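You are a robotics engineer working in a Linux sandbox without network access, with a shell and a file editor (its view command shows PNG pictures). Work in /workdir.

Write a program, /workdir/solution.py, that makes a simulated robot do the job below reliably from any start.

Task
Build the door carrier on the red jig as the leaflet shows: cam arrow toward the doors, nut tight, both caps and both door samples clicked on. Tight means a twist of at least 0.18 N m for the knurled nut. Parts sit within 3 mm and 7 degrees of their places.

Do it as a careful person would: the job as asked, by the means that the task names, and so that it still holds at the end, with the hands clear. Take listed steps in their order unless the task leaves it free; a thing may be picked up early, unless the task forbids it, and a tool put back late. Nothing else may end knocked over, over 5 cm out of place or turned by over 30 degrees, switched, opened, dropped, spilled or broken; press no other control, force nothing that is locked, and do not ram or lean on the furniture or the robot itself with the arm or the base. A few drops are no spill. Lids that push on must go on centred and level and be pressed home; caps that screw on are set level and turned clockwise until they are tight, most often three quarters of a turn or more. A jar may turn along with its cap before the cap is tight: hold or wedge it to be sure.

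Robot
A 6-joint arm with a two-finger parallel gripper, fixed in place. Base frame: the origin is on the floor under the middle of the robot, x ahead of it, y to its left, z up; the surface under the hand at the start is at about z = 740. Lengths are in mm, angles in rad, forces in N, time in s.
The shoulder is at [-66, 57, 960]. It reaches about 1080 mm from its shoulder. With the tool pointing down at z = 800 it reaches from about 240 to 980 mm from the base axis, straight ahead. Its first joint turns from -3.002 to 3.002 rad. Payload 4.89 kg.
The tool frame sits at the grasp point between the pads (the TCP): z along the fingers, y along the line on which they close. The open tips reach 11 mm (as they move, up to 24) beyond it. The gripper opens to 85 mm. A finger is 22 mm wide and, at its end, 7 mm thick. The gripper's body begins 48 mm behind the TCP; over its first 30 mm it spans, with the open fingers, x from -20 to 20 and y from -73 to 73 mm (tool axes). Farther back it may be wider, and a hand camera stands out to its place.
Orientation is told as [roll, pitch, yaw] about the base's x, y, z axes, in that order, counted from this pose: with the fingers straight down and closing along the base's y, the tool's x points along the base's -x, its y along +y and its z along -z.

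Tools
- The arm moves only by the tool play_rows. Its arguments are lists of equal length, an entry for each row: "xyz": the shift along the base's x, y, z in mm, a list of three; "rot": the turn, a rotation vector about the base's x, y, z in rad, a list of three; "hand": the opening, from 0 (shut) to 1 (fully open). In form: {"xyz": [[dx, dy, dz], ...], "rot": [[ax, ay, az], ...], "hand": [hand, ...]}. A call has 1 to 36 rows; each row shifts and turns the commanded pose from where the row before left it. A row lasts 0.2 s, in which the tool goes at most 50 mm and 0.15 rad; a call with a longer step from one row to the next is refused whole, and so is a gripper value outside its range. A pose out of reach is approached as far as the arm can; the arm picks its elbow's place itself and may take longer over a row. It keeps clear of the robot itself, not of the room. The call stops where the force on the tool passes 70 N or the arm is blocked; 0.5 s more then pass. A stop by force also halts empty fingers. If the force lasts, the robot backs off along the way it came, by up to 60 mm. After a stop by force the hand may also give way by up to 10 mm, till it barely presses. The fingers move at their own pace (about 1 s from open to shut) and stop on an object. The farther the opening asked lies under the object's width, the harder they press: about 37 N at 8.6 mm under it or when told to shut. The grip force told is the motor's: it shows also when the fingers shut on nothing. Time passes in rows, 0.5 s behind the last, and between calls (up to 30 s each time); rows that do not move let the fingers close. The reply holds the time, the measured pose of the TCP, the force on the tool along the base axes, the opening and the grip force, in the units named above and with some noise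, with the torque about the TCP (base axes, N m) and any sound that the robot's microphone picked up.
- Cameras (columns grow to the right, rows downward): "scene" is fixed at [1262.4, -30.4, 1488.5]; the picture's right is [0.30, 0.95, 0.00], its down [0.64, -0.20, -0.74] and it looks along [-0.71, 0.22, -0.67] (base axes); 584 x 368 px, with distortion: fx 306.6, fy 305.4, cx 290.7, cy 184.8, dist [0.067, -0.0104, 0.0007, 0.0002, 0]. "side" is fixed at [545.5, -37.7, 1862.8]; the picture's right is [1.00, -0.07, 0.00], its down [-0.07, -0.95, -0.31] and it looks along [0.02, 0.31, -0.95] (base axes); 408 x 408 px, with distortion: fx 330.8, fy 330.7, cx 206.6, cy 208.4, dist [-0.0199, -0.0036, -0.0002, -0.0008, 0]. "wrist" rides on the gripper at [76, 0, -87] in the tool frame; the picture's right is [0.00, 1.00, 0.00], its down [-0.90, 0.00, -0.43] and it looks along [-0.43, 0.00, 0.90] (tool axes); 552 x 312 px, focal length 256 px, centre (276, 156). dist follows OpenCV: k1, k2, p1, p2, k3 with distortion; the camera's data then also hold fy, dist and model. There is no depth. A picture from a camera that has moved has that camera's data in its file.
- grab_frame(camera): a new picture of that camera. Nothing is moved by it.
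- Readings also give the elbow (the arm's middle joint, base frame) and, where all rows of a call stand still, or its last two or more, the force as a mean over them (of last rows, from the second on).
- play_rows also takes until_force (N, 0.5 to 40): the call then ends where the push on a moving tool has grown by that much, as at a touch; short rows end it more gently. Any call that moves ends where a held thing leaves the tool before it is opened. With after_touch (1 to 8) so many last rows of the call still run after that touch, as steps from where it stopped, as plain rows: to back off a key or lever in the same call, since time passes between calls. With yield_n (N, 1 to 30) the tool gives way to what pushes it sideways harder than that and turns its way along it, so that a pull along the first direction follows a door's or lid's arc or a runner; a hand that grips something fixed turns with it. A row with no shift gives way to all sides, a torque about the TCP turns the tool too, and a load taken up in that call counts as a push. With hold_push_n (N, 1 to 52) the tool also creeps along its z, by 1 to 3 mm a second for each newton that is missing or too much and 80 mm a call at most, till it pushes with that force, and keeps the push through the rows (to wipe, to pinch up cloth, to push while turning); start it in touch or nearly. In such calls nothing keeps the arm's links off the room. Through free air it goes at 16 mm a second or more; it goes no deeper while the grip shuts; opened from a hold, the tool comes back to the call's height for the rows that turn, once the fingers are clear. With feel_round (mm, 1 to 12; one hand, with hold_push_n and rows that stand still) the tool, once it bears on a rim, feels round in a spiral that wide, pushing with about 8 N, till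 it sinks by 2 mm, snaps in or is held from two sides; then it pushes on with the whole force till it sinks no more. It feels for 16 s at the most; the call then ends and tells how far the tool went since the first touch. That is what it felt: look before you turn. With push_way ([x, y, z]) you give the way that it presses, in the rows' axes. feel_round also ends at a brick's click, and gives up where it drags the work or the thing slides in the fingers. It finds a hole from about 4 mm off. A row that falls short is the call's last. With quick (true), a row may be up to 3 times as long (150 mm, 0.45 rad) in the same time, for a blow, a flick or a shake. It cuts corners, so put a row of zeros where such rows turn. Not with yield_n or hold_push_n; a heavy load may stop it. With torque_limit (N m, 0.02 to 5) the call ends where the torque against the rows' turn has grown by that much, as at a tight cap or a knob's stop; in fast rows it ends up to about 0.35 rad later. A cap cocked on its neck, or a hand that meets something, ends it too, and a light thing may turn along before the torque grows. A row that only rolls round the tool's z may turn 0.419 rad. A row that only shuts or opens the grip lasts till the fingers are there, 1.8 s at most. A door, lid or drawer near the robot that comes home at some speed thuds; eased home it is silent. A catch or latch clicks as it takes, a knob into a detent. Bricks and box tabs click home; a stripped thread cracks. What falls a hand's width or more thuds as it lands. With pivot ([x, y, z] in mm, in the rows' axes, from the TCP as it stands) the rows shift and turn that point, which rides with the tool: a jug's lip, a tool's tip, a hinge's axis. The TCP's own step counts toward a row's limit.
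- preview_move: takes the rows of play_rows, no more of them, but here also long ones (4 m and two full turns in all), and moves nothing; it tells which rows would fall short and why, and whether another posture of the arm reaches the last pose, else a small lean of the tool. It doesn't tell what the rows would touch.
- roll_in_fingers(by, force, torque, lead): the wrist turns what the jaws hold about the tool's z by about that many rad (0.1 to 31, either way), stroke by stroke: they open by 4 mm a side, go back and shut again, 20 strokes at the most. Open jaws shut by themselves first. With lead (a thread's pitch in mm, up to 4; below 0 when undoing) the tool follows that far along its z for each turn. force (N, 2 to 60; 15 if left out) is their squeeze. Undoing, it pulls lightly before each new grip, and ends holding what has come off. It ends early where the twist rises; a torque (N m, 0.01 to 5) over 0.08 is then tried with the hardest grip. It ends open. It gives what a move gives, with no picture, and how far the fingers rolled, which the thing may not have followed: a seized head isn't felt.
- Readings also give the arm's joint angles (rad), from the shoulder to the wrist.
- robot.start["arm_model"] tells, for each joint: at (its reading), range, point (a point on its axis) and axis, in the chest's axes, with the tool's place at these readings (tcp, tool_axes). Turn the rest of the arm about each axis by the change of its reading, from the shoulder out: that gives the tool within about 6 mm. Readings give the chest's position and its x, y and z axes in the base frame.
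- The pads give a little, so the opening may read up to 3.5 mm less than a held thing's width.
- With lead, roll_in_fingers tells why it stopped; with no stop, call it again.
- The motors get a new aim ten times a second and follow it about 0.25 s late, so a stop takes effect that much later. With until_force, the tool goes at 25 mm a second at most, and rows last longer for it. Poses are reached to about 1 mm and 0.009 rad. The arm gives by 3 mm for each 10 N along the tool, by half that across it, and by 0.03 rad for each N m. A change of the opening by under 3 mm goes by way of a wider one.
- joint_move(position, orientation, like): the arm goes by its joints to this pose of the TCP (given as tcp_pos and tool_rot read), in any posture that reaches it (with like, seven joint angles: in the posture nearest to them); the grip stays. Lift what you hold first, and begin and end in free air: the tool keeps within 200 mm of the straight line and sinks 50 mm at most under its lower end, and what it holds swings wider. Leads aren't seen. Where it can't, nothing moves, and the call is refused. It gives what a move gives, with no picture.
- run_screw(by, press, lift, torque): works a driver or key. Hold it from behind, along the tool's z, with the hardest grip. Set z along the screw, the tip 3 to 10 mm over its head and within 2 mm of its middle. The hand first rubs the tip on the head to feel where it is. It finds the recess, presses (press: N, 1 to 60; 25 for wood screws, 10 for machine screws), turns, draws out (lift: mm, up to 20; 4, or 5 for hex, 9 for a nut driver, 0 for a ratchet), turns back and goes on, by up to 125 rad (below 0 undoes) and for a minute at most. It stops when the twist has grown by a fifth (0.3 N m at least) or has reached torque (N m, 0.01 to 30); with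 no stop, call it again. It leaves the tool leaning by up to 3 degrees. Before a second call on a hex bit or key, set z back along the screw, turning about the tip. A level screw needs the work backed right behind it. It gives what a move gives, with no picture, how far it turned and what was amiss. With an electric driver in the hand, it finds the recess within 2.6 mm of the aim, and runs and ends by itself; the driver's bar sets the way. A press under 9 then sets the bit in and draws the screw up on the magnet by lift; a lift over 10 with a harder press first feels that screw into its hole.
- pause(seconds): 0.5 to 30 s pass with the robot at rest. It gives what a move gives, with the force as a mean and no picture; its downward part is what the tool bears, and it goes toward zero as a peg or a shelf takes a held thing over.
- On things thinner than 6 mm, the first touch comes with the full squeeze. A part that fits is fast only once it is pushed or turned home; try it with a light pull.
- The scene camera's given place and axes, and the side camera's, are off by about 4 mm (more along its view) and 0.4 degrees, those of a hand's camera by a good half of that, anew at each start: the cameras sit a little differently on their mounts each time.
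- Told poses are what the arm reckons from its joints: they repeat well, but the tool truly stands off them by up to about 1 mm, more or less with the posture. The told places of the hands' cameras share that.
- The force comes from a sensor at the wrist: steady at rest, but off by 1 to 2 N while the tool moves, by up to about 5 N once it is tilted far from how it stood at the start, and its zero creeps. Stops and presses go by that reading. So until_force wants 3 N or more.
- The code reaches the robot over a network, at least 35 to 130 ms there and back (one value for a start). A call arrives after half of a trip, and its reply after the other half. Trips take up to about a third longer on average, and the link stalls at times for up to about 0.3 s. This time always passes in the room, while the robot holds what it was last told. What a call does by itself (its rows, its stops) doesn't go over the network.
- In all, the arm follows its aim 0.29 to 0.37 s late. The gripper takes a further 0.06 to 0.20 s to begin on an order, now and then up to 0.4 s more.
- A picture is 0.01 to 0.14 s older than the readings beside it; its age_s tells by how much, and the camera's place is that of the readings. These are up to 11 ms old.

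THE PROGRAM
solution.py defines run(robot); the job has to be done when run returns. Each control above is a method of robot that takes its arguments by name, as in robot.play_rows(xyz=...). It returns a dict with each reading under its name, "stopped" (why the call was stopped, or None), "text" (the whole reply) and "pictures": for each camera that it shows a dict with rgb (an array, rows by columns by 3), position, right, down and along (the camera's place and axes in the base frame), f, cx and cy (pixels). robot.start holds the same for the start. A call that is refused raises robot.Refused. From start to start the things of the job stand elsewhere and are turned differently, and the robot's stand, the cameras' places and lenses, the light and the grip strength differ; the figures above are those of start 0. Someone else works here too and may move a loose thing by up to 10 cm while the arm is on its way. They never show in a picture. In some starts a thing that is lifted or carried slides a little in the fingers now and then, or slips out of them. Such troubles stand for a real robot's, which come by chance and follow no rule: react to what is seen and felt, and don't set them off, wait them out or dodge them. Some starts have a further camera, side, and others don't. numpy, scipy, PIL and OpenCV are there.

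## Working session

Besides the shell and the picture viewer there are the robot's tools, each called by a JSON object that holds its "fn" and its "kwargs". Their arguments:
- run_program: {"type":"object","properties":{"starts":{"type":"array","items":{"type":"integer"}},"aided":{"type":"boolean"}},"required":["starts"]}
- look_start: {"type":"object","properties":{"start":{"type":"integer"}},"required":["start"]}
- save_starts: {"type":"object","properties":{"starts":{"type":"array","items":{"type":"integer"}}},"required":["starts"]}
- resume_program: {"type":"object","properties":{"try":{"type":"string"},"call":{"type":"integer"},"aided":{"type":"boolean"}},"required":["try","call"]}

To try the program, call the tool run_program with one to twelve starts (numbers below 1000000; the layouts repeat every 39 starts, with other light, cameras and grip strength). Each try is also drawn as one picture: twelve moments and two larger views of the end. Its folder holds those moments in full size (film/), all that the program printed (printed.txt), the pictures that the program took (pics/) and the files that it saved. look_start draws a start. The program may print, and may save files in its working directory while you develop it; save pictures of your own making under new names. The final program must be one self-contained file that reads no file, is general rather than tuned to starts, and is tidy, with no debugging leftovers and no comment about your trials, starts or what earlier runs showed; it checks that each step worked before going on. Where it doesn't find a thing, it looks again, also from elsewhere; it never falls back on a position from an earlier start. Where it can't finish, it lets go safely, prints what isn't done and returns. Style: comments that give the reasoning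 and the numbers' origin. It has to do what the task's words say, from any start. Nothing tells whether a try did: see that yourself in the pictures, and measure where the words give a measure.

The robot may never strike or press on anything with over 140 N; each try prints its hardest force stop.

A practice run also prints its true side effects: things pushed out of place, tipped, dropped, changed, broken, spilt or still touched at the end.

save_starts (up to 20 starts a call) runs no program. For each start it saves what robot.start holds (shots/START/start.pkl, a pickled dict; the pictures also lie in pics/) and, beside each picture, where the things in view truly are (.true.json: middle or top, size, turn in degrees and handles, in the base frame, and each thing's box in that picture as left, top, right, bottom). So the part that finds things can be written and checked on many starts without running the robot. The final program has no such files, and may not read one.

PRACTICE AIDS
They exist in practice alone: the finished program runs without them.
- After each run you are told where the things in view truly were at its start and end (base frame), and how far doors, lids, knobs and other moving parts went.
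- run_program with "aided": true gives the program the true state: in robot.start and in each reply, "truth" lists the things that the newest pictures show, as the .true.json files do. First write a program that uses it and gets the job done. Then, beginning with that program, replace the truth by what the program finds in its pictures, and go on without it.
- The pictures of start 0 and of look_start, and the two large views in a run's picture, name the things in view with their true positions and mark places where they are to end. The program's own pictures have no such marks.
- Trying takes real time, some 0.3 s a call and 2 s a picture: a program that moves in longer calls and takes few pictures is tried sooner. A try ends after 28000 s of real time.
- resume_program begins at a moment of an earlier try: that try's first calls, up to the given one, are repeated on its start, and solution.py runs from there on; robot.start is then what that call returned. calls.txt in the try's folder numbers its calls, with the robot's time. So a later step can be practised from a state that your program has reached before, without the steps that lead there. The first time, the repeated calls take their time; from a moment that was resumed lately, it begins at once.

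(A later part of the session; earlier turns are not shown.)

```bash
cd /workdir; cat src/d_motion.py
```

```text
# ======================================================================================
# The arm: what it reaches, what stands in its way, and moving it
# ======================================================================================

DOWN = np.diag([-1.0, 1.0, -1.0])  # the tool's axes at roll = pitch = yaw = 0


class Trouble(Exception):
    """A step did not work out; whoever catches this looks again and retries, or gives up."""


class Kinematics:
    """Closed-form joint angles of this six-joint arm, in the elbow-up posture it starts in."""

    def __init__(self, start):
        model = start["arm_model"]
        p, axis = np.array(model["point"]), np.array(model["axis"])
        self.foot = np.array(start["chest position"]) + p[0]
        self.upper, self.fore = (np.linalg.norm(np.cross(b - a, axis[1])) for a, b in ((p[1], p[3]), (p[3], p[4])))
        self.offset = (p[5] - p[0]) @ axis[1]
        self.link = (p[5] - p[6]) @ axis[5]
        self.hand = (np.array(model["tcp"]) - p[5]) @ axis[6]

    def solve(self, T):
        """(reach to spare in mm, turn of the first joint, of the last, points along the wrist)."""
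        wrist = T[:3, 3] - self.hand * T[:3, 2] - self.foot
        r = np.hypot(*wrist[:2])
        first = np.arctan2(wrist[1], wrist[0]) - np.arcsin(min(1.0, self.offset / r))
        out, side = np.array([np.cos(first), np.sin(first), 0]), np.array([-np.sin(first), np.cos(first), 0])
        link = unit(np.cross(T[:3, 2], side))
        bend = wrist - self.link * link
        span = np.hypot(bend @ out, bend[2])
        last = np.arctan2(T[:3, 0] @ np.cross(link, T[:3, 2]), -T[:3, 0] @ link)
        # Stay off a stretched or folded elbow, the wrist's singular pose and the last joint's end.
        spare = min(self.upper + self.fore - 6 - span, bend @ out - 200,
                    300 * (0.9 - abs(T[:3, 2] @ side)), 300 * (2.97 - abs(last)))
        end = bend - self.offset * side
        lift = np.arctan2(bend[2], bend @ out) + np.arccos(min(1.0, span / (self.upper + self.fore)))
        elbow = self.upper * (np.cos(lift) * out + np.sin(lift) * Z)
        return spare, first, last, self.foot + np.array([wrist, bend, *np.linspace(end, elbow, 5)[:4]])

    def reaches(self, T, spare=0.0):
        return self.solve(T)[0] >= spare

    def lean_and_spin(self, T):
        """The tool's lean from straight down, and its yaw counted as the joints wind it up."""
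        lean = turn_between(-Z, T[:3, 2])
        spin = yaw_of(pose(turn=-lean)[:3, :3] @ T[:3, :3] @ DOWN)
        _, first, last, _ = self.solve(T)
        return np.r_[lean, first - last + wrap(spin - first + last)]

    def between(self, A, B, step=45.0, turn=0.14):
        """Poses along the straight way from A to B that do not wind the last joint past its end."""
        a, b = self.lean_and_spin(A), self.lean_and_spin(B)
        n = int(max(np.linalg.norm(B[:3, 3] - A[:3, 3]) / step,
                    (np.linalg.norm(b[:3] - a[:3]) + abs(b[3] - a[3])) / turn)) + 1
        poses = []
        for t in np.arange(1, n + 1) / n:
            c = a + t * (b - a)
            poses.append(pose(A[:3, 3] + t * (B[:3, 3] - A[:3, 3]),
                              (pose(turn=c[:3]) @ flat(0, 0, 0, c[3]))[:3, :3] @ DOWN))
        return poses


class Thing:
    def __init__(self, kind, T):
        self.kind, self.shape, self.T = kind, SHAPES[kind], T
        self.built = False  # whether it sits in its place on the jig
        self.level = True  # whether it rests on a level face, rather than leaning on something
        self.doubtful = False  # whether it may have moved since it was measured
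        self.shunned = []  # tool poses from which gripping it failed

    @property
    def middle(self):
        return apply(self.T, self.shape.middle)


class World:
    """The things that have been found, as obstacles and as screens before the camera."""

    CELL, CORNER, CELLS = 5.0, np.array([-1150.0, -1300.0]), (520, 520)  # a map round the whole reach

    def __init__(self, kinematics):
        self.kinematics = kinematics
        self.table = 740.0
        self.things = []
        self.reserved = []  # things as they will stand later; nothing is laid down there
        self.top = np.full(self.CELLS, 1e3, np.float32)  # mm inside the table's outline
        self.room = np.full(self.CELLS, 1e3, np.float32)  # mm from where a wall may stand

    def cells(self, points):
        index = np.clip(np.rint((points[..., :2] - self.CORNER) / self.CELL).astype(int), 0, self.CELLS[0] - 1)
        return index[..., 0], index[..., 1]

    def set_outline(self, points):
        """Walls may stand right at the table's edges, except on the robot's side."""
        def inside(points):
            hull = cv2.convexHull(np.transpose(self.cells(points)[::-1]).astype(np.int32))
            filled = cv2.fillConvexPoly(np.zeros(self.CELLS, np.uint8), hull, 1)
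            return self.CELL * (cv2.distanceTransform(filled, cv2.DIST_L2, 5)
                                - cv2.distanceTransform(1 - filled, cv2.DIST_L2, 5))
        self.top = inside(points)
        self.room = inside(np.r_[points[:, :2], circle(380, *self.kinematics.foot[:2])]) + 25

    def heights(self, margins, but=(), also=()):
        """For each margin, a map of the highest point within that distance."""
        top = np.full(self.CELLS, self.table, np.float32)
        for thing in [*self.things, *also]:
            if thing not in but:
                points = apply(thing.T, thing.shape.skin)
                np.maximum.at(top, self.cells(points), points[:, 2])
        return [cv2.dilate(top, disc(margin / self.CELL)) for margin in margins]

    def all(self, *kinds):
        return [t for t in self.things if t.kind in kinds]

    def loose(self, *kinds):
        return [t for t in self.all(*(kinds or PARTS)) if not t.built]

    def riders(self, carrier):
        """What moves along with the jig or a board."""
        normals, offsets = carrier.shape.faces[0]
        return [t for t in self.all(*PARTS) if (carrier.kind == "jig" if t.built else
                8 < t.shape.lowest(t.T) - self.table < 40
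                and (normals[:-2] @ apply(inv(carrier.T), t.middle) < offsets[:-2]).all())]

    def move(self, carrier, T):
        for rider in self.riders(carrier):
            rider.T = T @ inv(carrier.T) @ rider.T
        carrier.T = T

    def screens(self, *but):
        return [(t.shape, t.T) for t in self.things if t not in but]

    def clearance(self, T, boxes, but=(), enough=40.0):
        """The least gap (mm, `enough` at most) between the hand at T, its arm and all else."""
        half = (boxes[:, 1] - boxes[:, 0]) / 2
        centre = boxes.mean(1)
        lowest = (T[2, 3] + centre[:, 0] * T[2, 0] + centre[:, 2] * T[2, 2] - np.abs(centre[:, 1] * T[2, 1])
                  - half @ np.abs(T[2, :3])).min()
        gap = min(enough, lowest - self.table)
        joints = self.kinematics.solve(T)[3]
        axis = T[:3, 3] - np.outer([0, 80, 160, 240], T[:3, 2])
        rim = apply(T, [(108, 0, -100), (-60, 0, -100), (0, 74, -50), (0, -74, -50), (0, 0, 20)])
        tips = np.array([(x, sign * y, boxes[0, 1, 2]) for x in (-11, 11) for y in boxes[0, :, 1] for sign in (-1, 1)])
        gap = min(gap, joints[:, 2].min() - 62 - self.table,
                  self.room[self.cells(rim)].min(), self.room[self.cells(joints[:2])].min() - 62)
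        for thing in self.things:
            if thing in but or np.linalg.norm(np.r_[axis, joints] - thing.middle, axis=1).min() > thing.shape.radius + 190:
                continue
            points = apply(thing.T, thing.shape.skin)
            points = points[points[:, 2] > lowest - gap]
            if not len(points):
                continue
            if points[:, 2].max() > joints[:, 2].min() - 62 - gap:  # the wrist's bodies are 62 mm round
                gap = min(gap, np.linalg.norm(points[:, None] - joints, axis=2).min() - 62)
            if np.linalg.norm(T[:3, 3] - thing.middle) < thing.shape.radius + 60:  # corners slip between skin points
                gap = min(gap, -thing.shape.depth_inside(apply(inv(thing.T) @ T, tips)).max())
            local = apply(inv(T), points)
            local[:, 1] = np.abs(local[:, 1])
            local = local[((local > boxes[:, 0].min(0) - enough) & (local < boxes[:, 1].max(0) + enough)).all(1)]
            if len(local):
                out = np.abs(local[:, None] - centre) - half
                gap = min(gap, (np.linalg.norm(np.maximum(out, 0), axis=2) + np.minimum(out.max(2), 0)).min())
        return gap


class Hand:
    """Sends the rows, keeps track of the commanded pose and knows what the fingers hold."""

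    def __init__(self, robot, world):
        self.robot, self.world, self.kinematics = robot, world, world.kinematics
        self.camera = Camera()
        self.held = self.grip = self.width = None  # the thing in the fingers, its pose in the tool frame, its width
        self.heard = ""  # the sounds since this was last emptied
        self._read(robot.start)
        self.aim, self.asked = self.T, min(self.opening, FULL_OPENING)

    def _read(self, reply):
        self.reply = reply
        self.T = pose(reply["tcp_pos"], Rotation.from_euler("xyz", reply["tool_rot"]).as_matrix() @ DOWN)
        self.opening, self.force = reply["opening"], np.array(reply["contact_force"])
        self.heard += str(reply.get("heard") or "")
        if self.held:
            self.held.T = self.T @ self.grip

    def call(self, control, **arguments):
        """One control of the robot after which the commanded pose is known only as measured."""
        try:
            self._read(getattr(self.robot, control)(**arguments))
        except self.robot.Refused as refusal:
            raise Trouble(f"{control} was refused: {refusal}")
        self.aim = self.T
        if self.held and ("left the tool" in (self.reply["stopped"] or "") or self.opening < self.width - 6):
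            dropped, self.held = self.held, None
            self.world.things.remove(dropped)
            raise Trouble(f"the {dropped.kind} slipped out of the fingers")
        return self.reply

    def play(self, poses, opening=None, **manner):
        """Go through the poses, a row each. Returns why the robot stopped early, if it did."""
        if opening is not None:
            self.asked = float(np.clip(opening, 0, FULL_OPENING))
        for k in range(0, len(poses), 36):
            chain = [self.aim, *poses[k:k + 36]]
            self.call("play_rows", xyz=[(b[:3, 3] - a[:3, 3]).tolist() for a, b in zip(chain, chain[1:])],
                      rot=[rotvec(b[:3, :3] @ a[:3, :3].T).tolist() for a, b in zip(chain, chain[1:])],
                      hand=[self.asked / FULL_OPENING] * (len(chain) - 1), **manner)
            if self.reply["stopped"]:
                return self.reply["stopped"]
            if not set(manner) - {"until_force"} and np.linalg.norm(self.T[:3, 3] - chain[-1][:3, 3]) < 15:
                self.aim = chain[-1]
        return None

    def line(self, T, step=45.0, opening=None, **manner):
        return self.play(self.kinematics.between(self.aim, T, step), opening, **manner)

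    def settle(self, goal):
        """Bring the measured pose as near to a close goal as the robot can.

        Its aim moves in whole steps of 1 mm and 0.009 rad, so whole steps are asked for.
        """
        for _ in range(3):
            shift = np.round(goal[:3, 3] - self.T[:3, 3])
            turn = np.round(rotvec(goal[:3, :3] @ self.T[:3, :3].T) / 0.009) * 0.009
            if np.abs(goal[:3, 3] - self.T[:3, 3]).max() < 0.62 and np.abs(rotvec(goal @ inv(self.T))).max() < 0.0055:
                break
            if self.line(nudged(self.aim, np.r_[shift, turn], self.aim[:3, 3], np.eye(3)), 25):
                raise Trouble(f"the hand was stopped: {self.reply['stopped']}")

    def touch(self, shift, force=6.0):
        """Move straight until the push has grown by `force`. Returns whether it did."""
        return bool(self.line(shifted(self.aim, shift), max(2.0, np.linalg.norm(shift) / 30), until_force=force))

    def set_opening(self, opening):
        self.play([self.aim], opening)

    def rise(self, height):
        """Go straight up to that height over the table, or as near to it as the arm reaches."""
        for z in np.arange(self.world.table + height, self.aim[2, 3], -20):
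            above = shifted(self.aim, Z * (z - self.aim[2, 3]))
            if self.kinematics.reaches(above):
                return self.line(above, 30)

    def boxes(self, opening=None):
        """The hand's boxes, and those round the solids of what it holds."""
        boxes = list(hand_boxes(self.opening if opening is None else max(opening, self.opening),
                                self.opening if opening is None else min(opening, self.opening)))
        for solid in self.held.shape.solids if self.held else ():
            p = apply(self.grip, solid.reshape(-1, 3))
            boxes.append([(p[:, 0].min(), -9, p[:, 2].min()), (p[:, 0].max(), np.abs(p[:, 1]).max(), p[:, 2].max())])
        return np.array(boxes)

    def gap(self, T, opening=None, enough=40.0):
        return self.world.clearance(T, self.boxes(opening), [self.held], enough)

    def outside(self, opening):
        """Points on the hand and on what it holds (tool frame), about 12 mm apart."""
        points = [hand_skin(round(max(opening, self.opening)), round(min(opening, self.opening)))]
        if self.held:
            skin = self.held.shape.skin
            points.append(apply(self.grip, skin[np.unique(np.round(skin / 8), axis=0, return_index=True)[1]]))
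        return np.concatenate(points)

    def route(self, goal, opening):
        """Poses along the best of some bowed ways to the goal, each no higher than it must be.

        A way keeps 22 mm clear, and 8 mm near its ends; it leaves and reaches them upright.
        Height costs most with a load, since a thing that falls from low down stays near.
        """
        world, kinematics, start = self.world, self.kinematics, self.aim
        tight, wide, wider = world.heights((9, 24, 75), [self.held])
        wide = np.maximum(wide, world.table + 14)  # a small part may lie where none was seen
        outside = self.outside(opening)
        straight = [start] + kinematics.between(start, goal, 14, 0.07)
        t = np.linspace(0, 1, len(straight))
        across = unit(np.cross(Z, goal[:3, 3] - start[:3, 3] + X * 1e-3))
        length = np.linalg.norm((goal - start)[:2, 3])

        def reached(T):
            inward = unit((kinematics.foot - T[:3, 3]) * (1, 1, 0))
            near = np.linalg.norm((kinematics.foot - T[:3, 3])[:2]) < 500
            for shift in np.arange(0, 130, 10) * (-1 if near else 1):
                if kinematics.reaches(shifted(T, inward * shift), -3):
                    return shifted(T, inward * shift)

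        def room(T):
            return world.room[world.cells(apply(T, outside))].min()

        def least(T):
            from_end = min(np.linalg.norm((T - end)[:2, 3]) for end in (start, goal))
            heights, spare = (tight, 6) if from_end < 45 else (wide, 22)
            points, joints = apply(T, outside), kinematics.solve(T)[3]
            lacking = max((heights[world.cells(points)] + spare - points[:, 2]).max(),
                          (wider[world.cells(joints)] + 66 - joints[:, 2]).max())
            return T[2, 3] + lacking + 1e3 * (room(T) < wall)

        best, wall = None, min(0, room(start) - 5, room(goal) - 5)
        for bow in (0, 60, -60, 130, -130, 220, -220):
            if bow and (abs(bow) > length + 60 and best or best and best[0] < np.hypot(length, 2 * bow) + 60):
                continue
            way = [shifted(T, across * bow * np.sin(np.pi * k)) for T, k in zip(straight, t)]
            for _ in range(2):  # higher up the reach is shorter
                way = [reached(T) for T in way]
                if any(T is None for T in way):
                    break
                at = np.array([T[:3, 3] for T in way])
                along = np.r_[0, np.cumsum(np.maximum(np.linalg.norm(np.diff(at[:, :2], axis=0), axis=1), 4))]
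                z = np.array([least(T) for T in way])
                z = np.maximum(z, [T[2, 3] for T in straight]) if not self.held else z
                z[[0, -1]] = np.maximum(z[[0, -1]], (start[2, 3], goal[2, 3]))
                z = (z - 0.8 * np.maximum(np.abs(along[:, None] - along) - 15, 0)).max(1)
                z = np.minimum(np.maximum.accumulate(z), np.maximum.accumulate(z[::-1])[::-1])
                way = [shifted(T, Z * (height - T[2, 3])) for T, height in zip(way, z)]
            else:
                at = np.array([T[:3, 3] for T in (start, *way, goal)])
                high = (at[1:, 2] - world.table) / 100
                cost = np.linalg.norm(np.diff(at, axis=0), axis=1) @ (1 + high ** 2 if self.held else high ** 0)
                if z.max() < world.table + 520 and (best is None or cost < best[0]):
                    best = cost, way
        if best is None:
            raise Trouble("no free way for the hand")
        return best[1]

    def go(self, goal, opening=None):
        """Travel through free air, slower with a load. The arm lags, so it rests a row at corners.

        Low down it sinks by 13 mm a row at most: a stop comes 0.3 s late, and at 3.3 N for
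        each mm that leaves the 70 N of the robot's own stop under 140 N.
        """
        way = self.route(goal, self.asked if opening is None else opening)
        step = 30 if self.held else 48
        poses = []
        for leg in ([way[0]], way, [goal]):
            last = poses[-1] if poses else self.aim
            if max(np.abs(T - last).max() for T in leg) < 1e-3:
                continue
            fine = [T for a, b in zip([last, *leg], leg) for T in self.kinematics.between(a, b, 6, 0.035)]
            for T, following in zip(fine, fine[1:]):
                if (np.linalg.norm((following - last)[:3, 3]) > step
                        or last[2, 3] - following[2, 3] > 13 and following[2, 3] < self.world.table + 180
                        or np.linalg.norm(rotvec(following @ inv(last))) > 0.145):
                    poses.append(last := T)
            poses += [fine[-1]] * (1 if leg[-1] is goal else 2)
        if self.play(poses or [goal], opening):
            raise Trouble(f"the hand was stopped on its way: {self.reply['stopped']}")

    def come_down(self, goal, opening=None):
        """Go to a pose low among the things, the last 40 mm by feel: one may have been moved there."""
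        above = shifted(goal, 40 * Z)
        self.go(above if self.kinematics.reaches(above) else goal, opening)
        if self.line(goal, 5, until_force=10):
            raise Trouble("the hand met something on its way down")

    def picture(self):
        picture = self.robot.grab_frame(camera="wrist")["pictures"]["wrist"]
        return View(picture, self.camera, self.opening)

    def stance(self, target, heading, tilt, distance):
        """The tool pose whose camera looks at the target, `tilt` from straight down."""
        camera = flat(*target, heading) @ pose(turn=-Y * tilt) @ pose(Z * distance, np.array([Y, X, -Z]).T)
        return camera @ inv(HAND_CAMERA)

    def look_at(self, target, distance, tilt=rad(20), heading=None, subject=None, unlike=()):
        """A picture from the handiest free pose near the wished one that shows the target, or None.

        With `unlike` (earlier views) the line of sight differs from theirs by 25 degrees or more.
        """
        target = np.asarray(target, float)
        now = self.kinematics.lean_and_spin(self.aim)[3]
        heading = now if heading is None else heading
        probes = target + [(0, 0, 0)]
        if subject is not None:
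            top = apply(subject.T, subject.shape.corners)
            probes = top[np.linspace(0, len(top) - 1, 16).astype(int)]
        screens = self.world.screens(subject, self.held)
        options = []
        for turn, t, far in itertools.product(rad(np.arange(-180, 180, 22.5)), rad([0, 12, 25, 38, 50, 62]),
                                              (1.0, 1.2, 1.5, 1.9)):
            options.append((abs(turn) * 0.5 + abs(t - tilt) * 2 + (far - 1) * 2.5, heading + turn, t, far * distance))
        best = None
        for cost, *how in sorted(options):
            if best is not None and cost > best[0]:
                break
            T = self.stance(target, *how)
            eye = apply(T, HAND_CAMERA[:3, 3])
            if any(unit(eye - target) @ unit(v.eye - target) > np.cos(rad(25)) for v in unlike):
                continue
            if not self.kinematics.reaches(T, 5) or self.gap(T, enough=19) < 18:
                continue
            cost += 6 * np.any([shape.hides(at, eye, probes) for shape, at in screens] or [[False]], axis=0).mean()
            if best is None or cost < best[0]:
                best = cost, T
        if best is not None:
            self.go(best[1])
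            return self.picture()
```

```bash
cd /workdir; cat src/e_find.py src/f_scout.py
```

```text
# ======================================================================================
# Finding things: colour tells where to try, outlines which way round, edges the exact pose
# ======================================================================================

def open_pixels(view, world, but):
    """Where a new thing could show: over the table, and behind neither the hand nor a known thing."""
    covered = np.zeros(view.rgb.shape[:2], np.uint8)
    for shape, T in view.screens + world.screens(*but):
        raised = [s for s in shape.solids if shape.radius < 150 or s[..., 2].max() > 15]  # slabs bear things
        covered |= view.mask(raised + [JIG_LABEL] * (shape is SHAPES["jig"]), T)
    return (cv2.dilate(covered, disc(2)) == 0) & (view.rgb.max(2) > 0)


class Evidence:
    """Where some views show one colour, drawn on level grids as if seen from above."""

    def __init__(self, world, views, colour, but=()):
        self.world, self.views, self.maps = world, views, []
        for view in views:
            known = open_pixels(view, world, but)
            if colour in ("grey", "dark", "wood"):  # beyond the table's edge, the room has these colours
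                rows, columns = np.indices(known.shape)
                known &= world.top[world.cells(view.on_level(np.dstack([columns, rows]), world.table))] > 8
            self.maps.append(np.dstack([view.tones[colour] * known, known]).astype(np.float32))

    def plans(self, centre, cells, cell):
        """Grid points (rows along y), and for each view the grids "shows the colour" and "shows at all"."""
        steps = np.arange(-cells, cells + 1) * cell
        points = centre + np.stack([*np.meshgrid(steps, steps), np.zeros((len(steps),) * 2)], -1)
        return points, np.array([cv2.split(cv2.remap(m, v.project(points).astype(np.float32), None, cv2.INTER_LINEAR))
                                 for v, m in zip(self.views, self.maps)])

    def blobs(self, centre, reach, radius, count):
        """The likeliest middles, best first, of patches of about that radius on the table."""
        cell = np.clip(radius / 5, 3, 8)
        points, plans = self.plans(centre, int(reach / cell), cell)
        coloured, known = plans.sum(0)
        plan = coloured / (known + 0.3) * (self.world.top[self.world.cells(points)] > -10)
        patch = (cv2.GaussianBlur(plan, (0, 0), 0.6 * radius / cell)
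                 - 0.8 * cv2.GaussianBlur(plan, (0, 0), 1.5 * radius / cell))
        peaks = (patch >= ndimage.maximum_filter(patch, int(1.4 * radius / cell) | 1)) & (patch > 0.04)
        return points[peaks][np.argsort(-patch[peaks])[:count]]

    @staticmethod
    def stencil(kind, T, eye, centre, cells, cell):
        """A thing's coloured outline on a grid as seen from the eye, and a rim round it, each summing to 1."""
        def outline(solids):
            rays = [apply(T, s.reshape(-1, 3)) - eye for s in solids]
            on_grid = [eye + r * (centre[2] - eye[2]) / np.minimum(r[:, 2:], -1) for r in rays]
            return painted((2 * cells + 1,) * 2, [(p - centre)[:, :2] / cell + cells for p in on_grid])
        solids = SHAPES[kind].solids
        inner = outline(solids) > outline(solids[1:2] if kind in ("jig", "damper") else [])  # plate and rod are grey
        rim = cv2.dilate(inner.astype(np.uint8), disc(4)) > inner
        return [(m / max(m.sum(), 1)).astype(np.float32) for m in (inner, rim)]

    def match(self, kind, T):
        """Near 1 where the views show just this outline in this colour, 0 where they show none of it."""
        return self.search(kind, [T], 0)[0][0]

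    def search(self, kind, poses, reach):
        """(match, pose), best first, for some poses, each shifted level by up to `reach` to suit best."""
        shape = SHAPES[kind]
        centre = np.mean([apply(T, shape.middle) for T in poses], axis=0)
        pixel = min(np.linalg.norm(v.eye - centre) / v.f for v in self.views)
        cell = np.clip(max(shape.radius / 22, 1.2 * pixel), 0.8, 6)
        own, free = int(1.5 * shape.radius / cell) + 5, int(reach / cell)
        shown = [(v, p) for v, p in zip(self.views, self.plans(centre, own + free, cell)[1]) if p[1].mean() > 0.1]
        found = []
        for T in poses if shown else ():
            votes, voters = 0, 0.3
            for view, (coloured, known) in shown:
                inner, rim = self.stencil(kind, T, view.eye, centre, own, cell)
                votes += cv2.matchTemplate(coloured, inner - 0.7 * rim, cv2.TM_CCORR)
                voters += cv2.matchTemplate(known, inner, cv2.TM_CCORR)
            _, best, _, (x, y) = cv2.minMaxLoc(votes / voters)
            found.append((best, shifted(T, np.array([x - free, y - free, 0]) * cell)))
        return sorted(found, key=lambda f: -f[0]) or [(0.0, poses[0])]


def alike(kind, A, B, mm, angle):
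    shape = SHAPES[kind]
    along = abs(A[:3, 2] @ B[:3, 2]) if kind in TWO_FACED else A[:3, 2] @ B[:3, 2]
    turned = np.arccos(np.clip(along, -1, 1)) if kind in ROUND else np.linalg.norm(rotvec(A @ inv(B)))
    return np.linalg.norm(apply(A, shape.centre) - apply(B, shape.centre)) < mm and turned < angle


def poses_at(kind, x, y, level, coarse=False):
    """The thing in each of its rests and at all yaws. From afar, a small part's rests all look alike."""
    shape = SHAPES[kind]
    step = 6 if shape.radius > 150 else 10 if shape.radius > 60 else 15
    return [shape.lying(flat(0, 0, 0, yaw) @ rest, x, y, level) for rest in rests(kind)[:1 if coarse and shape.radius < 40 else None]
            for yaw in rad(np.arange(0, 1 if kind in ROUND and abs(rest[2, 2]) > 0.9 else 360, step * (1 + coarse)))]


def distinct(kind, found, count, mm=10, angle=rad(35)):
    kept = []
    for match, T in sorted(found, key=lambda f: -f[0]):
        if len(kept) < count and not any(alike(kind, T, other, mm, angle) for _, other in kept):
            kept.append((match, T))
    return kept


def find_table(world, overviews, pictures):
    """Set the table's outline and the cameras' casts. Returns views of the fixed cameras' pictures,
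    or None if the overviews show no table.

    In the hand camera's overviews the table is the bluest eighth. The fixed cameras also
    see the robot's blue caps, so they learn the table's colour where the overviews show it.
    """
    def largest_patch(views):
        points, plans = Evidence(world, views, "table").plans(np.r_[world.kinematics.foot[:2], world.table], 150, 10)
        labels, _ = ndimage.label(ndimage.binary_opening(plans[:, 0].max(0) > 0.6))
        return points[labels == 1 + np.bincount(labels.ravel(), minlength=2)[1:].argmax()]

    seen = np.concatenate([chroma(v.rgb)[::3, ::3].reshape(-1, 2) for v in overviews])
    overviews[0].camera.learn_cast(seen[np.argsort(seen[:, 0] - seen[:, 1])[:len(seen) // 8]])
    near_part, fixed = largest_patch(overviews), []
    if len(near_part) < 2000:  # under 0.2 square metres
        return None
    for view in map(View, pictures):
        x, y = view.project(near_part[view.sees(near_part)]).astype(int).T
        if len(x) > 300:
            view.camera.learn_cast(chroma(view.rgb)[y, x])
            fixed.append(view)
    world.set_outline(largest_patch(overviews + fixed))
    return fixed


def find_large(world, views, kind, centre, reach, but=()):
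    """The best fit near a centre of the jig, a board or the leaflet, which stand level on the table."""
    shape, best = SHAPES[kind], Fit(None, 0.0, 0)
    evidence = Evidence(world, views, COLOUR_OF[kind], but)
    for x, y, _ in evidence.blobs(np.r_[centre[:2], world.table + shape.middle[2] * (kind != "jig")], reach, 130, 3):
        if any(COLOUR_OF[t.kind] == COLOUR_OF[kind] and np.hypot(*(t.middle[:2] - (x, y))) < 200
               for t in world.things if t not in but):
            continue
        for match, T in distinct(kind, evidence.search(kind, poses_at(kind, x, y, world.table), 110), 3, 30, rad(15)):
            result = fit(shape, T, views, [8, 8, 0, 0, 0, 0.05], world.screens(*but))
            if match > 0.15 and result.score * result.count > best.score * best.count:
                best = result
        if best.score > 0.5:
            break
    return best.T if best.score > 0.33 else None


def board_load(side):
    """The kinds that a board has seats for, with their poses on it."""
    return [("arm", flat(-79 * side, 54.7, 44, rad(-90))), ("door", flat(60.8 * side, 94.8, 12, rad(90 * side))),
            (f"{SIDES[side]} holder", flat(67.5 * side + 1.5, -125, 12, rad(90)))]


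def identify_board(world, views, T):
    """A board's slab looks the same either way round; what stands in its seats tells them apart."""
    evidence = Evidence(world, views, "grey")
    options = [(sum(evidence.search(kind, [T @ turn @ seat], 6)[0][0] for kind, seat in board_load(side)), side, k, turn)
               for side in SIDES for k, turn in enumerate((np.eye(4), flat(0, 0, 0, np.pi)))]
    _, side, _, turn = max(options)
    return side, T @ turn


def support_levels(world, x, y, radius):
    """Heights of the level faces (table, boards, the jig's base) within `radius` of a place."""
    levels = {world.table}
    for thing in world.all("jig", *BOARDS):
        slab, (normals, offsets) = thing.shape.solids[0], thing.shape.faces[0]
        outside = (normals[:-2] @ apply(inv(thing.T), (x, y, 0)) - offsets[:-2]).max()
        if outside < radius:
            levels.add(world.table + slab[1, 0, 2])
        if outside < -radius:
            levels.discard(world.table)
    return sorted(levels)


def candidates(world, evidence, kind, x, y, reach, coarse=False):
    """(match, pose) of a part in each way of lying near a place, on a face that is there to bear it."""
    shape, found = SHAPES[kind], []
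    for level in support_levels(world, x, y, shape.radius + reach):
        found += [(match, T) for match, T in evidence.search(kind, poses_at(kind, x, y, level, coarse), reach)
                  if level in support_levels(world, *apply(T, shape.middle)[:2], shape.radius / 2)]
    return found


def tipped(world, kind, T):
    """Poses like T, but leaning on something, toward all sides."""
    shape = SHAPES[kind]
    x, y, _ = apply(T, shape.centre)
    level = support_levels(world, x, y, shape.radius)[0]
    angles = (19, 38, 57) if shape.radius < 25 else (13, 26) if shape.radius < 60 else (10,)
    return [shape.lying(pose(turn=np.r_[axis, 0]) @ T, x, y, level)
            for angle in angles for axis in circle(rad(angle), n=8 if angle < 20 else 12)]


def locate(world, views, kind, x, y, reach, but=()):
    """The best fit of a loose part near a place, in whatever way it lies, or None.

    Its .match tells how well its colour suits, its .lead by what factor it beats other ways of lying.
    """
    shape, others = SHAPES[kind], world.screens(*but)
    evidence = Evidence(world, views, COLOUR_OF[kind], but)
    fits = []

    def attempt(T, level):
        sigma = [2, 2, 0, 0, 0, 0.1] if level else [1.5, 1.5, 2, 0.12, 0.12, 0.12]
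        result = fit(shape, T, views, sigma, others, pivot=shape.centre)
        result.level, result.match = level, evidence.match(kind, result.T)
        # Edges that show speak for a pose, missing ones against it. A free fit always finds a few more.
        result.rating = max(result.count * (result.score - 0.3), 1) * result.match * (1 if level else 0.85)
        if kind == "damper":  # only its low rod tells which side is up
            rod_points = apply(result.T, np.linspace((28, 0, 4.8), (37, 0, 4.8), 8))
            result.rating *= 1 + np.mean([v.tone_at("grey", rod_points) for v in views])
        fits.append(result)
        fits.sort(key=lambda f: -f.rating)

    found = candidates(world, evidence, kind, x, y, reach)
    lying = [f for rest in rests(kind) for f in distinct(kind, [f for f in found if f[1][2, :3] @ rest[2, :3] > 0.99], 3, 6)]
    lying.sort(key=lambda f: -f[0])
    leaning = [f for _, T in lying[:3] + [f for f in lying[3:] if tilt_of(f[1]) < 0.1][:2]
               for f in evidence.search(kind, tipped(world, kind, T), 8)]
    least = 0.7 * max([match for match, _ in lying + leaning] + [0.15])
    for match, T in lying:
        if match > least:
            attempt(T, True)
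    for T in [f.T for f in fits[:2]] + [T for match, T in distinct(kind, leaning, 6, 4, rad(22)) if match > least]:
        attempt(T, False)
    if not fits:
        return None
    for result in fits[:2]:
        attempt(result.T, result.level)
    best = next((f for f in fits if f.level and alike(kind, f.T, fits[0].T, 2.5, rad(7))), fits[0])
    best.lead = fits[0].rating / max([f.rating for f in fits if not alike(kind, f.T, best.T, 6, rad(25))] + [1e-3])
    if kind in TWO_FACED and best.T[2, 2] < 0:
        best.T = best.T @ pose(2 * shape.centre, X * np.pi)
    return best


def spot(world, views, kind, centre, reach, but=()):
    """Rough poses, likeliest first, of loose parts of a kind that the world does not know yet."""
    evidence = Evidence(world, views, COLOUR_OF[kind], but)
    size = np.sort(np.ptp(SHAPES[kind].corners, axis=0))
    found = []
    for x, y, _ in evidence.blobs(np.r_[centre[:2], world.table + 12], reach, np.sqrt(size[1] * size[2]) / 2, 6):
        found += candidates(world, evidence, kind, x, y, 8 + size[2] / 4, coarse=True)
    found = [(match + 0.5 * fit(SHAPES[kind], T, views, [2, 2, 0, 0, 0, 0.15], world.screens(*but)).score, T)
             for match, T in distinct(kind, found, 5, 0.8 * size[1:].mean(), 2 * np.pi) if match > 0.18]
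    return [T for rating, T in sorted(found, key=lambda f: -f[0]) if rating > 0.35]


def refit(world, thing, views, sigma, **how):
    """Fit a known thing anew near its pose. A round one keeps its spin, which no picture shows."""
    result = fit(thing.shape, thing.T, views, sigma, world.screens(thing), **how)
    if thing.kind in ROUND:
        result.T[:3, :3] = (pose(turn=turn_between(thing.T[:3, 2], result.T[:3, 2])) @ thing.T)[:3, :3]
    return result


class Scout:
    """Moves the hand camera about to find the things, and again when one is not where it was."""

    def __init__(self, hand):
        self.hand, self.world = hand, hand.world
        self.jig = None
        self.views = []  # wide views that still hold true
        self.refuted = []  # (kind, place) of likenesses that a close look did not bear out

    def survey(self):
        """Find the table, the jig, the leaflet and the boards, and the parts in the boards' seats."""
        world, pictures = self.world, self.hand.robot.start["pictures"]
        red = Evidence(world, [View(p) for p in pictures.values()], "red").blobs(Z * world.table, 1100, 130, 1)
        for centre in [*red, *[apply(flat(0, 0, world.table, rad(a)), 650 * X) for a in (0, 70, -70, 130, -130)]]:
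            self.views = self.overviews(centre)
            fixed = find_table(world, self.views, [p for name, p in pictures.items() if name != "wrist"])
            T = None if fixed is None else find_large(world, self.views, "jig", centre, 700)
            if T is not None:
                break
        else:
            raise Trouble("the jig is nowhere to be seen")
        self.jig = Thing("jig", T)
        world.things.append(self.jig)
        world.things.append(Thing("leaflet", self.find_large("leaflet", self.jig.middle, 600, also=fixed)))
        self.calibrate()
        for _ in BOARDS:
            side, T = identify_board(world, self.views, self.find_large("right board", self.jig.middle, 600))
            world.things += [Thing(f"{SIDES[side]} board", T)] + [Thing(kind, T @ seat) for kind, seat in board_load(side)]
        for board in world.all(*BOARDS):
            heading = np.arctan2(*(self.jig.middle - board.middle)[1::-1])
            views = self.views[:3] + self.look(board.middle, 340, rad(20), heading, board)
            world.move(board, refit(world, board, views, [2, 2, 0, 0, 0, 0.01]).T)
            for part in world.riders(board):
                seen = refit(world, part, views, [2, 2, 0, 0, 0, 0.03])
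                part.T, part.doubtful = seen.T, seen.score < 0.3

    def overviews(self, centre):
        """Three pictures from 390 mm up, above the leaflet's top, that take in 1.2 m of table."""
        foot, views = self.world.kinematics.foot, []
        out, bearing = np.linalg.norm((centre - foot)[:2]), np.arctan2(*(centre - foot)[1::-1])
        for side in (-1, 0, 1)[::1 if np.cross(centre - foot, self.hand.T[:3, 3] - foot)[2] < 0 else -1]:
            turned = flat(*foot[:2], self.world.table + 390, bearing + side * np.arctan(350 / out))
            self.hand.go(turned @ pose(X * np.clip(np.hypot(out, 300 * side) - 170, 380, 800), DOWN), FULL_OPENING)
            views.append(self.hand.picture())
        return views

    def look(self, *how):
        """Add a wide view. Returns it in a list, which is empty if there was no pose to take it from."""
        taken = [view for view in [self.hand.look_at(*how)] if view]
        self.views += taken
        return taken

    def calibrate(self):
        """Correct the hand camera's mount on the jig, seen from four sides."""
        jig, camera = self.jig, self.hand.camera
        for _ in range(3):
            bearing, views = np.arctan2(jig.T[1, 3], jig.T[0, 3]), []
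            for heading, distance in ((-135, 230), (-45, 170), (45, 230), (135, 170)):
                views += self.look(apply(jig.T, (0, -20, 100)), distance, rad(25), bearing + rad(heading), jig)
                if views and refit(self.world, jig, views[-1:], [4, 4, 3, 0, 0, 0.01]).score < 0.42:
                    break
            else:
                T = calibrate(jig.shape, jig.T, views)
                if min(fit(jig.shape, T, [v], [1, 1, 1, 0, 0, 0]).score for v in views) > 0.45:
                    jig.T = T
                    return
            camera.mount = np.eye(4)
            self.views = self.overviews(jig.middle)
            self.refind(jig)
        raise Trouble("the jig does not look as it should")

    def scan(self, centre, distance, count):
        """Yield the views at hand, then one new view after another of what is least seen near the centre."""
        world, steps = self.world, np.arange(-800, 801, 25.0)
        points = np.r_[centre[:2], world.table + 18] + np.stack([*np.meshgrid(steps, steps), np.zeros((len(steps),) * 2)], -1)
        useful = (world.top[world.cells(points)] > 0) & (np.linalg.norm((points - world.kinematics.foot)[..., :2], axis=2) < 1150)
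        unseen = useful * (np.exp(-np.linalg.norm((points - centre)[..., :2], axis=2) / 150) + 0.01)
        views = list(self.views)
        for _ in range(count):
            if views:
                yield views
            for view in views:
                near = useful & (np.linalg.norm(points - view.eye, axis=2) < 1.5 * distance)
                unseen[near] *= 1 - 0.3 * view.sees(points[near]) - 0.6 * view.sees(points[near], world.screens())
            target = points[np.unravel_index(ndimage.gaussian_filter(unseen, 2.5).argmax(), unseen.shape)]
            near = np.linalg.norm(points - target, axis=2) < 0.4 * distance

            def gain(way):
                eye = apply(self.hand.stance(target, way[1], way[0], distance), HAND_CAMERA[:3, 3])
                hidden_there = np.any([shape.hides(T, eye, points[near]) for shape, T in world.screens()], axis=0)
                return (unseen[near] @ ~hidden_there) * (1 - 0.1 * way[0])
            tilt, heading = max(itertools.product(rad([12, 38, 50]), rad(np.arange(0, 360, 45))), key=gain)
            views = self.look(target, distance, tilt, heading)
            unseen[near] *= 0.7
        if views:
            yield views

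    def find_large(self, kind, centre, reach, but=(), also=()):
        for _ in self.scan(centre, 480, 5):
            T = find_large(self.world, [*self.views, *also], kind, centre, reach, but)
            if T is not None:
                return T
        raise Trouble(f"the {kind} is nowhere to be seen")

    def refind(self, thing):
        """Measure the jig or a board anew, which may have been moved. Returns whether it was."""
        world, before = self.world, thing.T
        self.look(thing.middle, 350, rad(12), None, thing)
        T = self.find_large(thing.kind, thing.middle, 250, [thing, *world.riders(thing), self.hand.held])
        if thing.kind in BOARDS and T[:3, 0] @ before[:3, 0] < 0:
            T = T @ flat(0, 0, 0, np.pi)
        options = []
        for T in (before, T):
            world.move(thing, T)
            options.append(refit(world, thing, self.views, [2, 2, 0, 0, 0, 0.015]))
        world.move(thing, max(options, key=lambda f: f.score).T)
        return np.abs(apply(thing.T, thing.shape.corners) - apply(before, thing.shape.corners)).max() > 4

    def refresh(self, place):
        """Forget the old views, and measure the jig and the boards near a place anew."""
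        self.views, self.refuted = [], []
        near = [t for t in self.world.all("jig", *BOARDS) if np.linalg.norm((t.middle - place)[:2]) < t.shape.radius + 80]
        return any([self.refind(thing) for thing in sorted(near, key=lambda t: np.linalg.norm(t.middle - place))])

    def inspect(self, thing):
        """Measure a loose part from close by, from more sides while in doubt. Returns whether it is there."""
        views, found = [], None
        for distance, tilt in ((170, 25), (150, 38), (150, 50), (170, 50)):
            # The later views face what tells the ways of lying apart: a round part's end, another's flank.
            telling = thing.T[:3, 2] if thing.kind in ROUND else np.cross(Z, thing.T[:3, 0])
            heading = np.arctan2(telling[1], telling[0]) + np.pi * len(views) if len(views) > 1 else None
            view = self.hand.look_at(thing.middle, distance * max(1, thing.shape.radius / 65), rad(tilt), heading, thing, views)
            if view is None:
                break
            views.append(view)
            x, y, _ = apply(thing.T, thing.shape.centre)
            found = locate(self.world, views, thing.kind, x, y, 14 if found else 26, [thing])
            if not found or found.match < 0.2:
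                return False
            thing.T, thing.level = found.T, found.level
            if len(views) > 1 and (found.lead > 1.4 or found.score < 0.35):
                break
        thing.doubtful = not (found and found.score > 0.42 and found.match > 0.3)
        return not thing.doubtful

    def find_part(self, kind, centre):
        """Find one more loose part of a kind, searching outward from a centre."""
        for views in self.scan(centre, 300, 18):
            for T in spot(self.world, views, kind, centre, 900):
                thing = Thing(kind, T)
                if any(k == kind and np.linalg.norm(place - thing.middle) < 20 for k, place in self.refuted):
                    continue
                self.refuted.append((kind, thing.middle))
                self.world.things.append(thing)
                thing.doubtful = True
                if self.inspect(thing):
                    return
                self.world.things.remove(thing)
        raise Trouble(f"a {kind} is nowhere to be seen")

    def find_parts(self, centre):
        """Measure the doubtful parts again and find those that are missing."""
        for thing in self.world.loose():
            if thing.doubtful and not self.inspect(thing):
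                self.world.things.remove(thing)
        for kind, count in PARTS.items():
            for _ in range(count - len(self.world.all(kind))):
                self.find_part(kind, centre)
```

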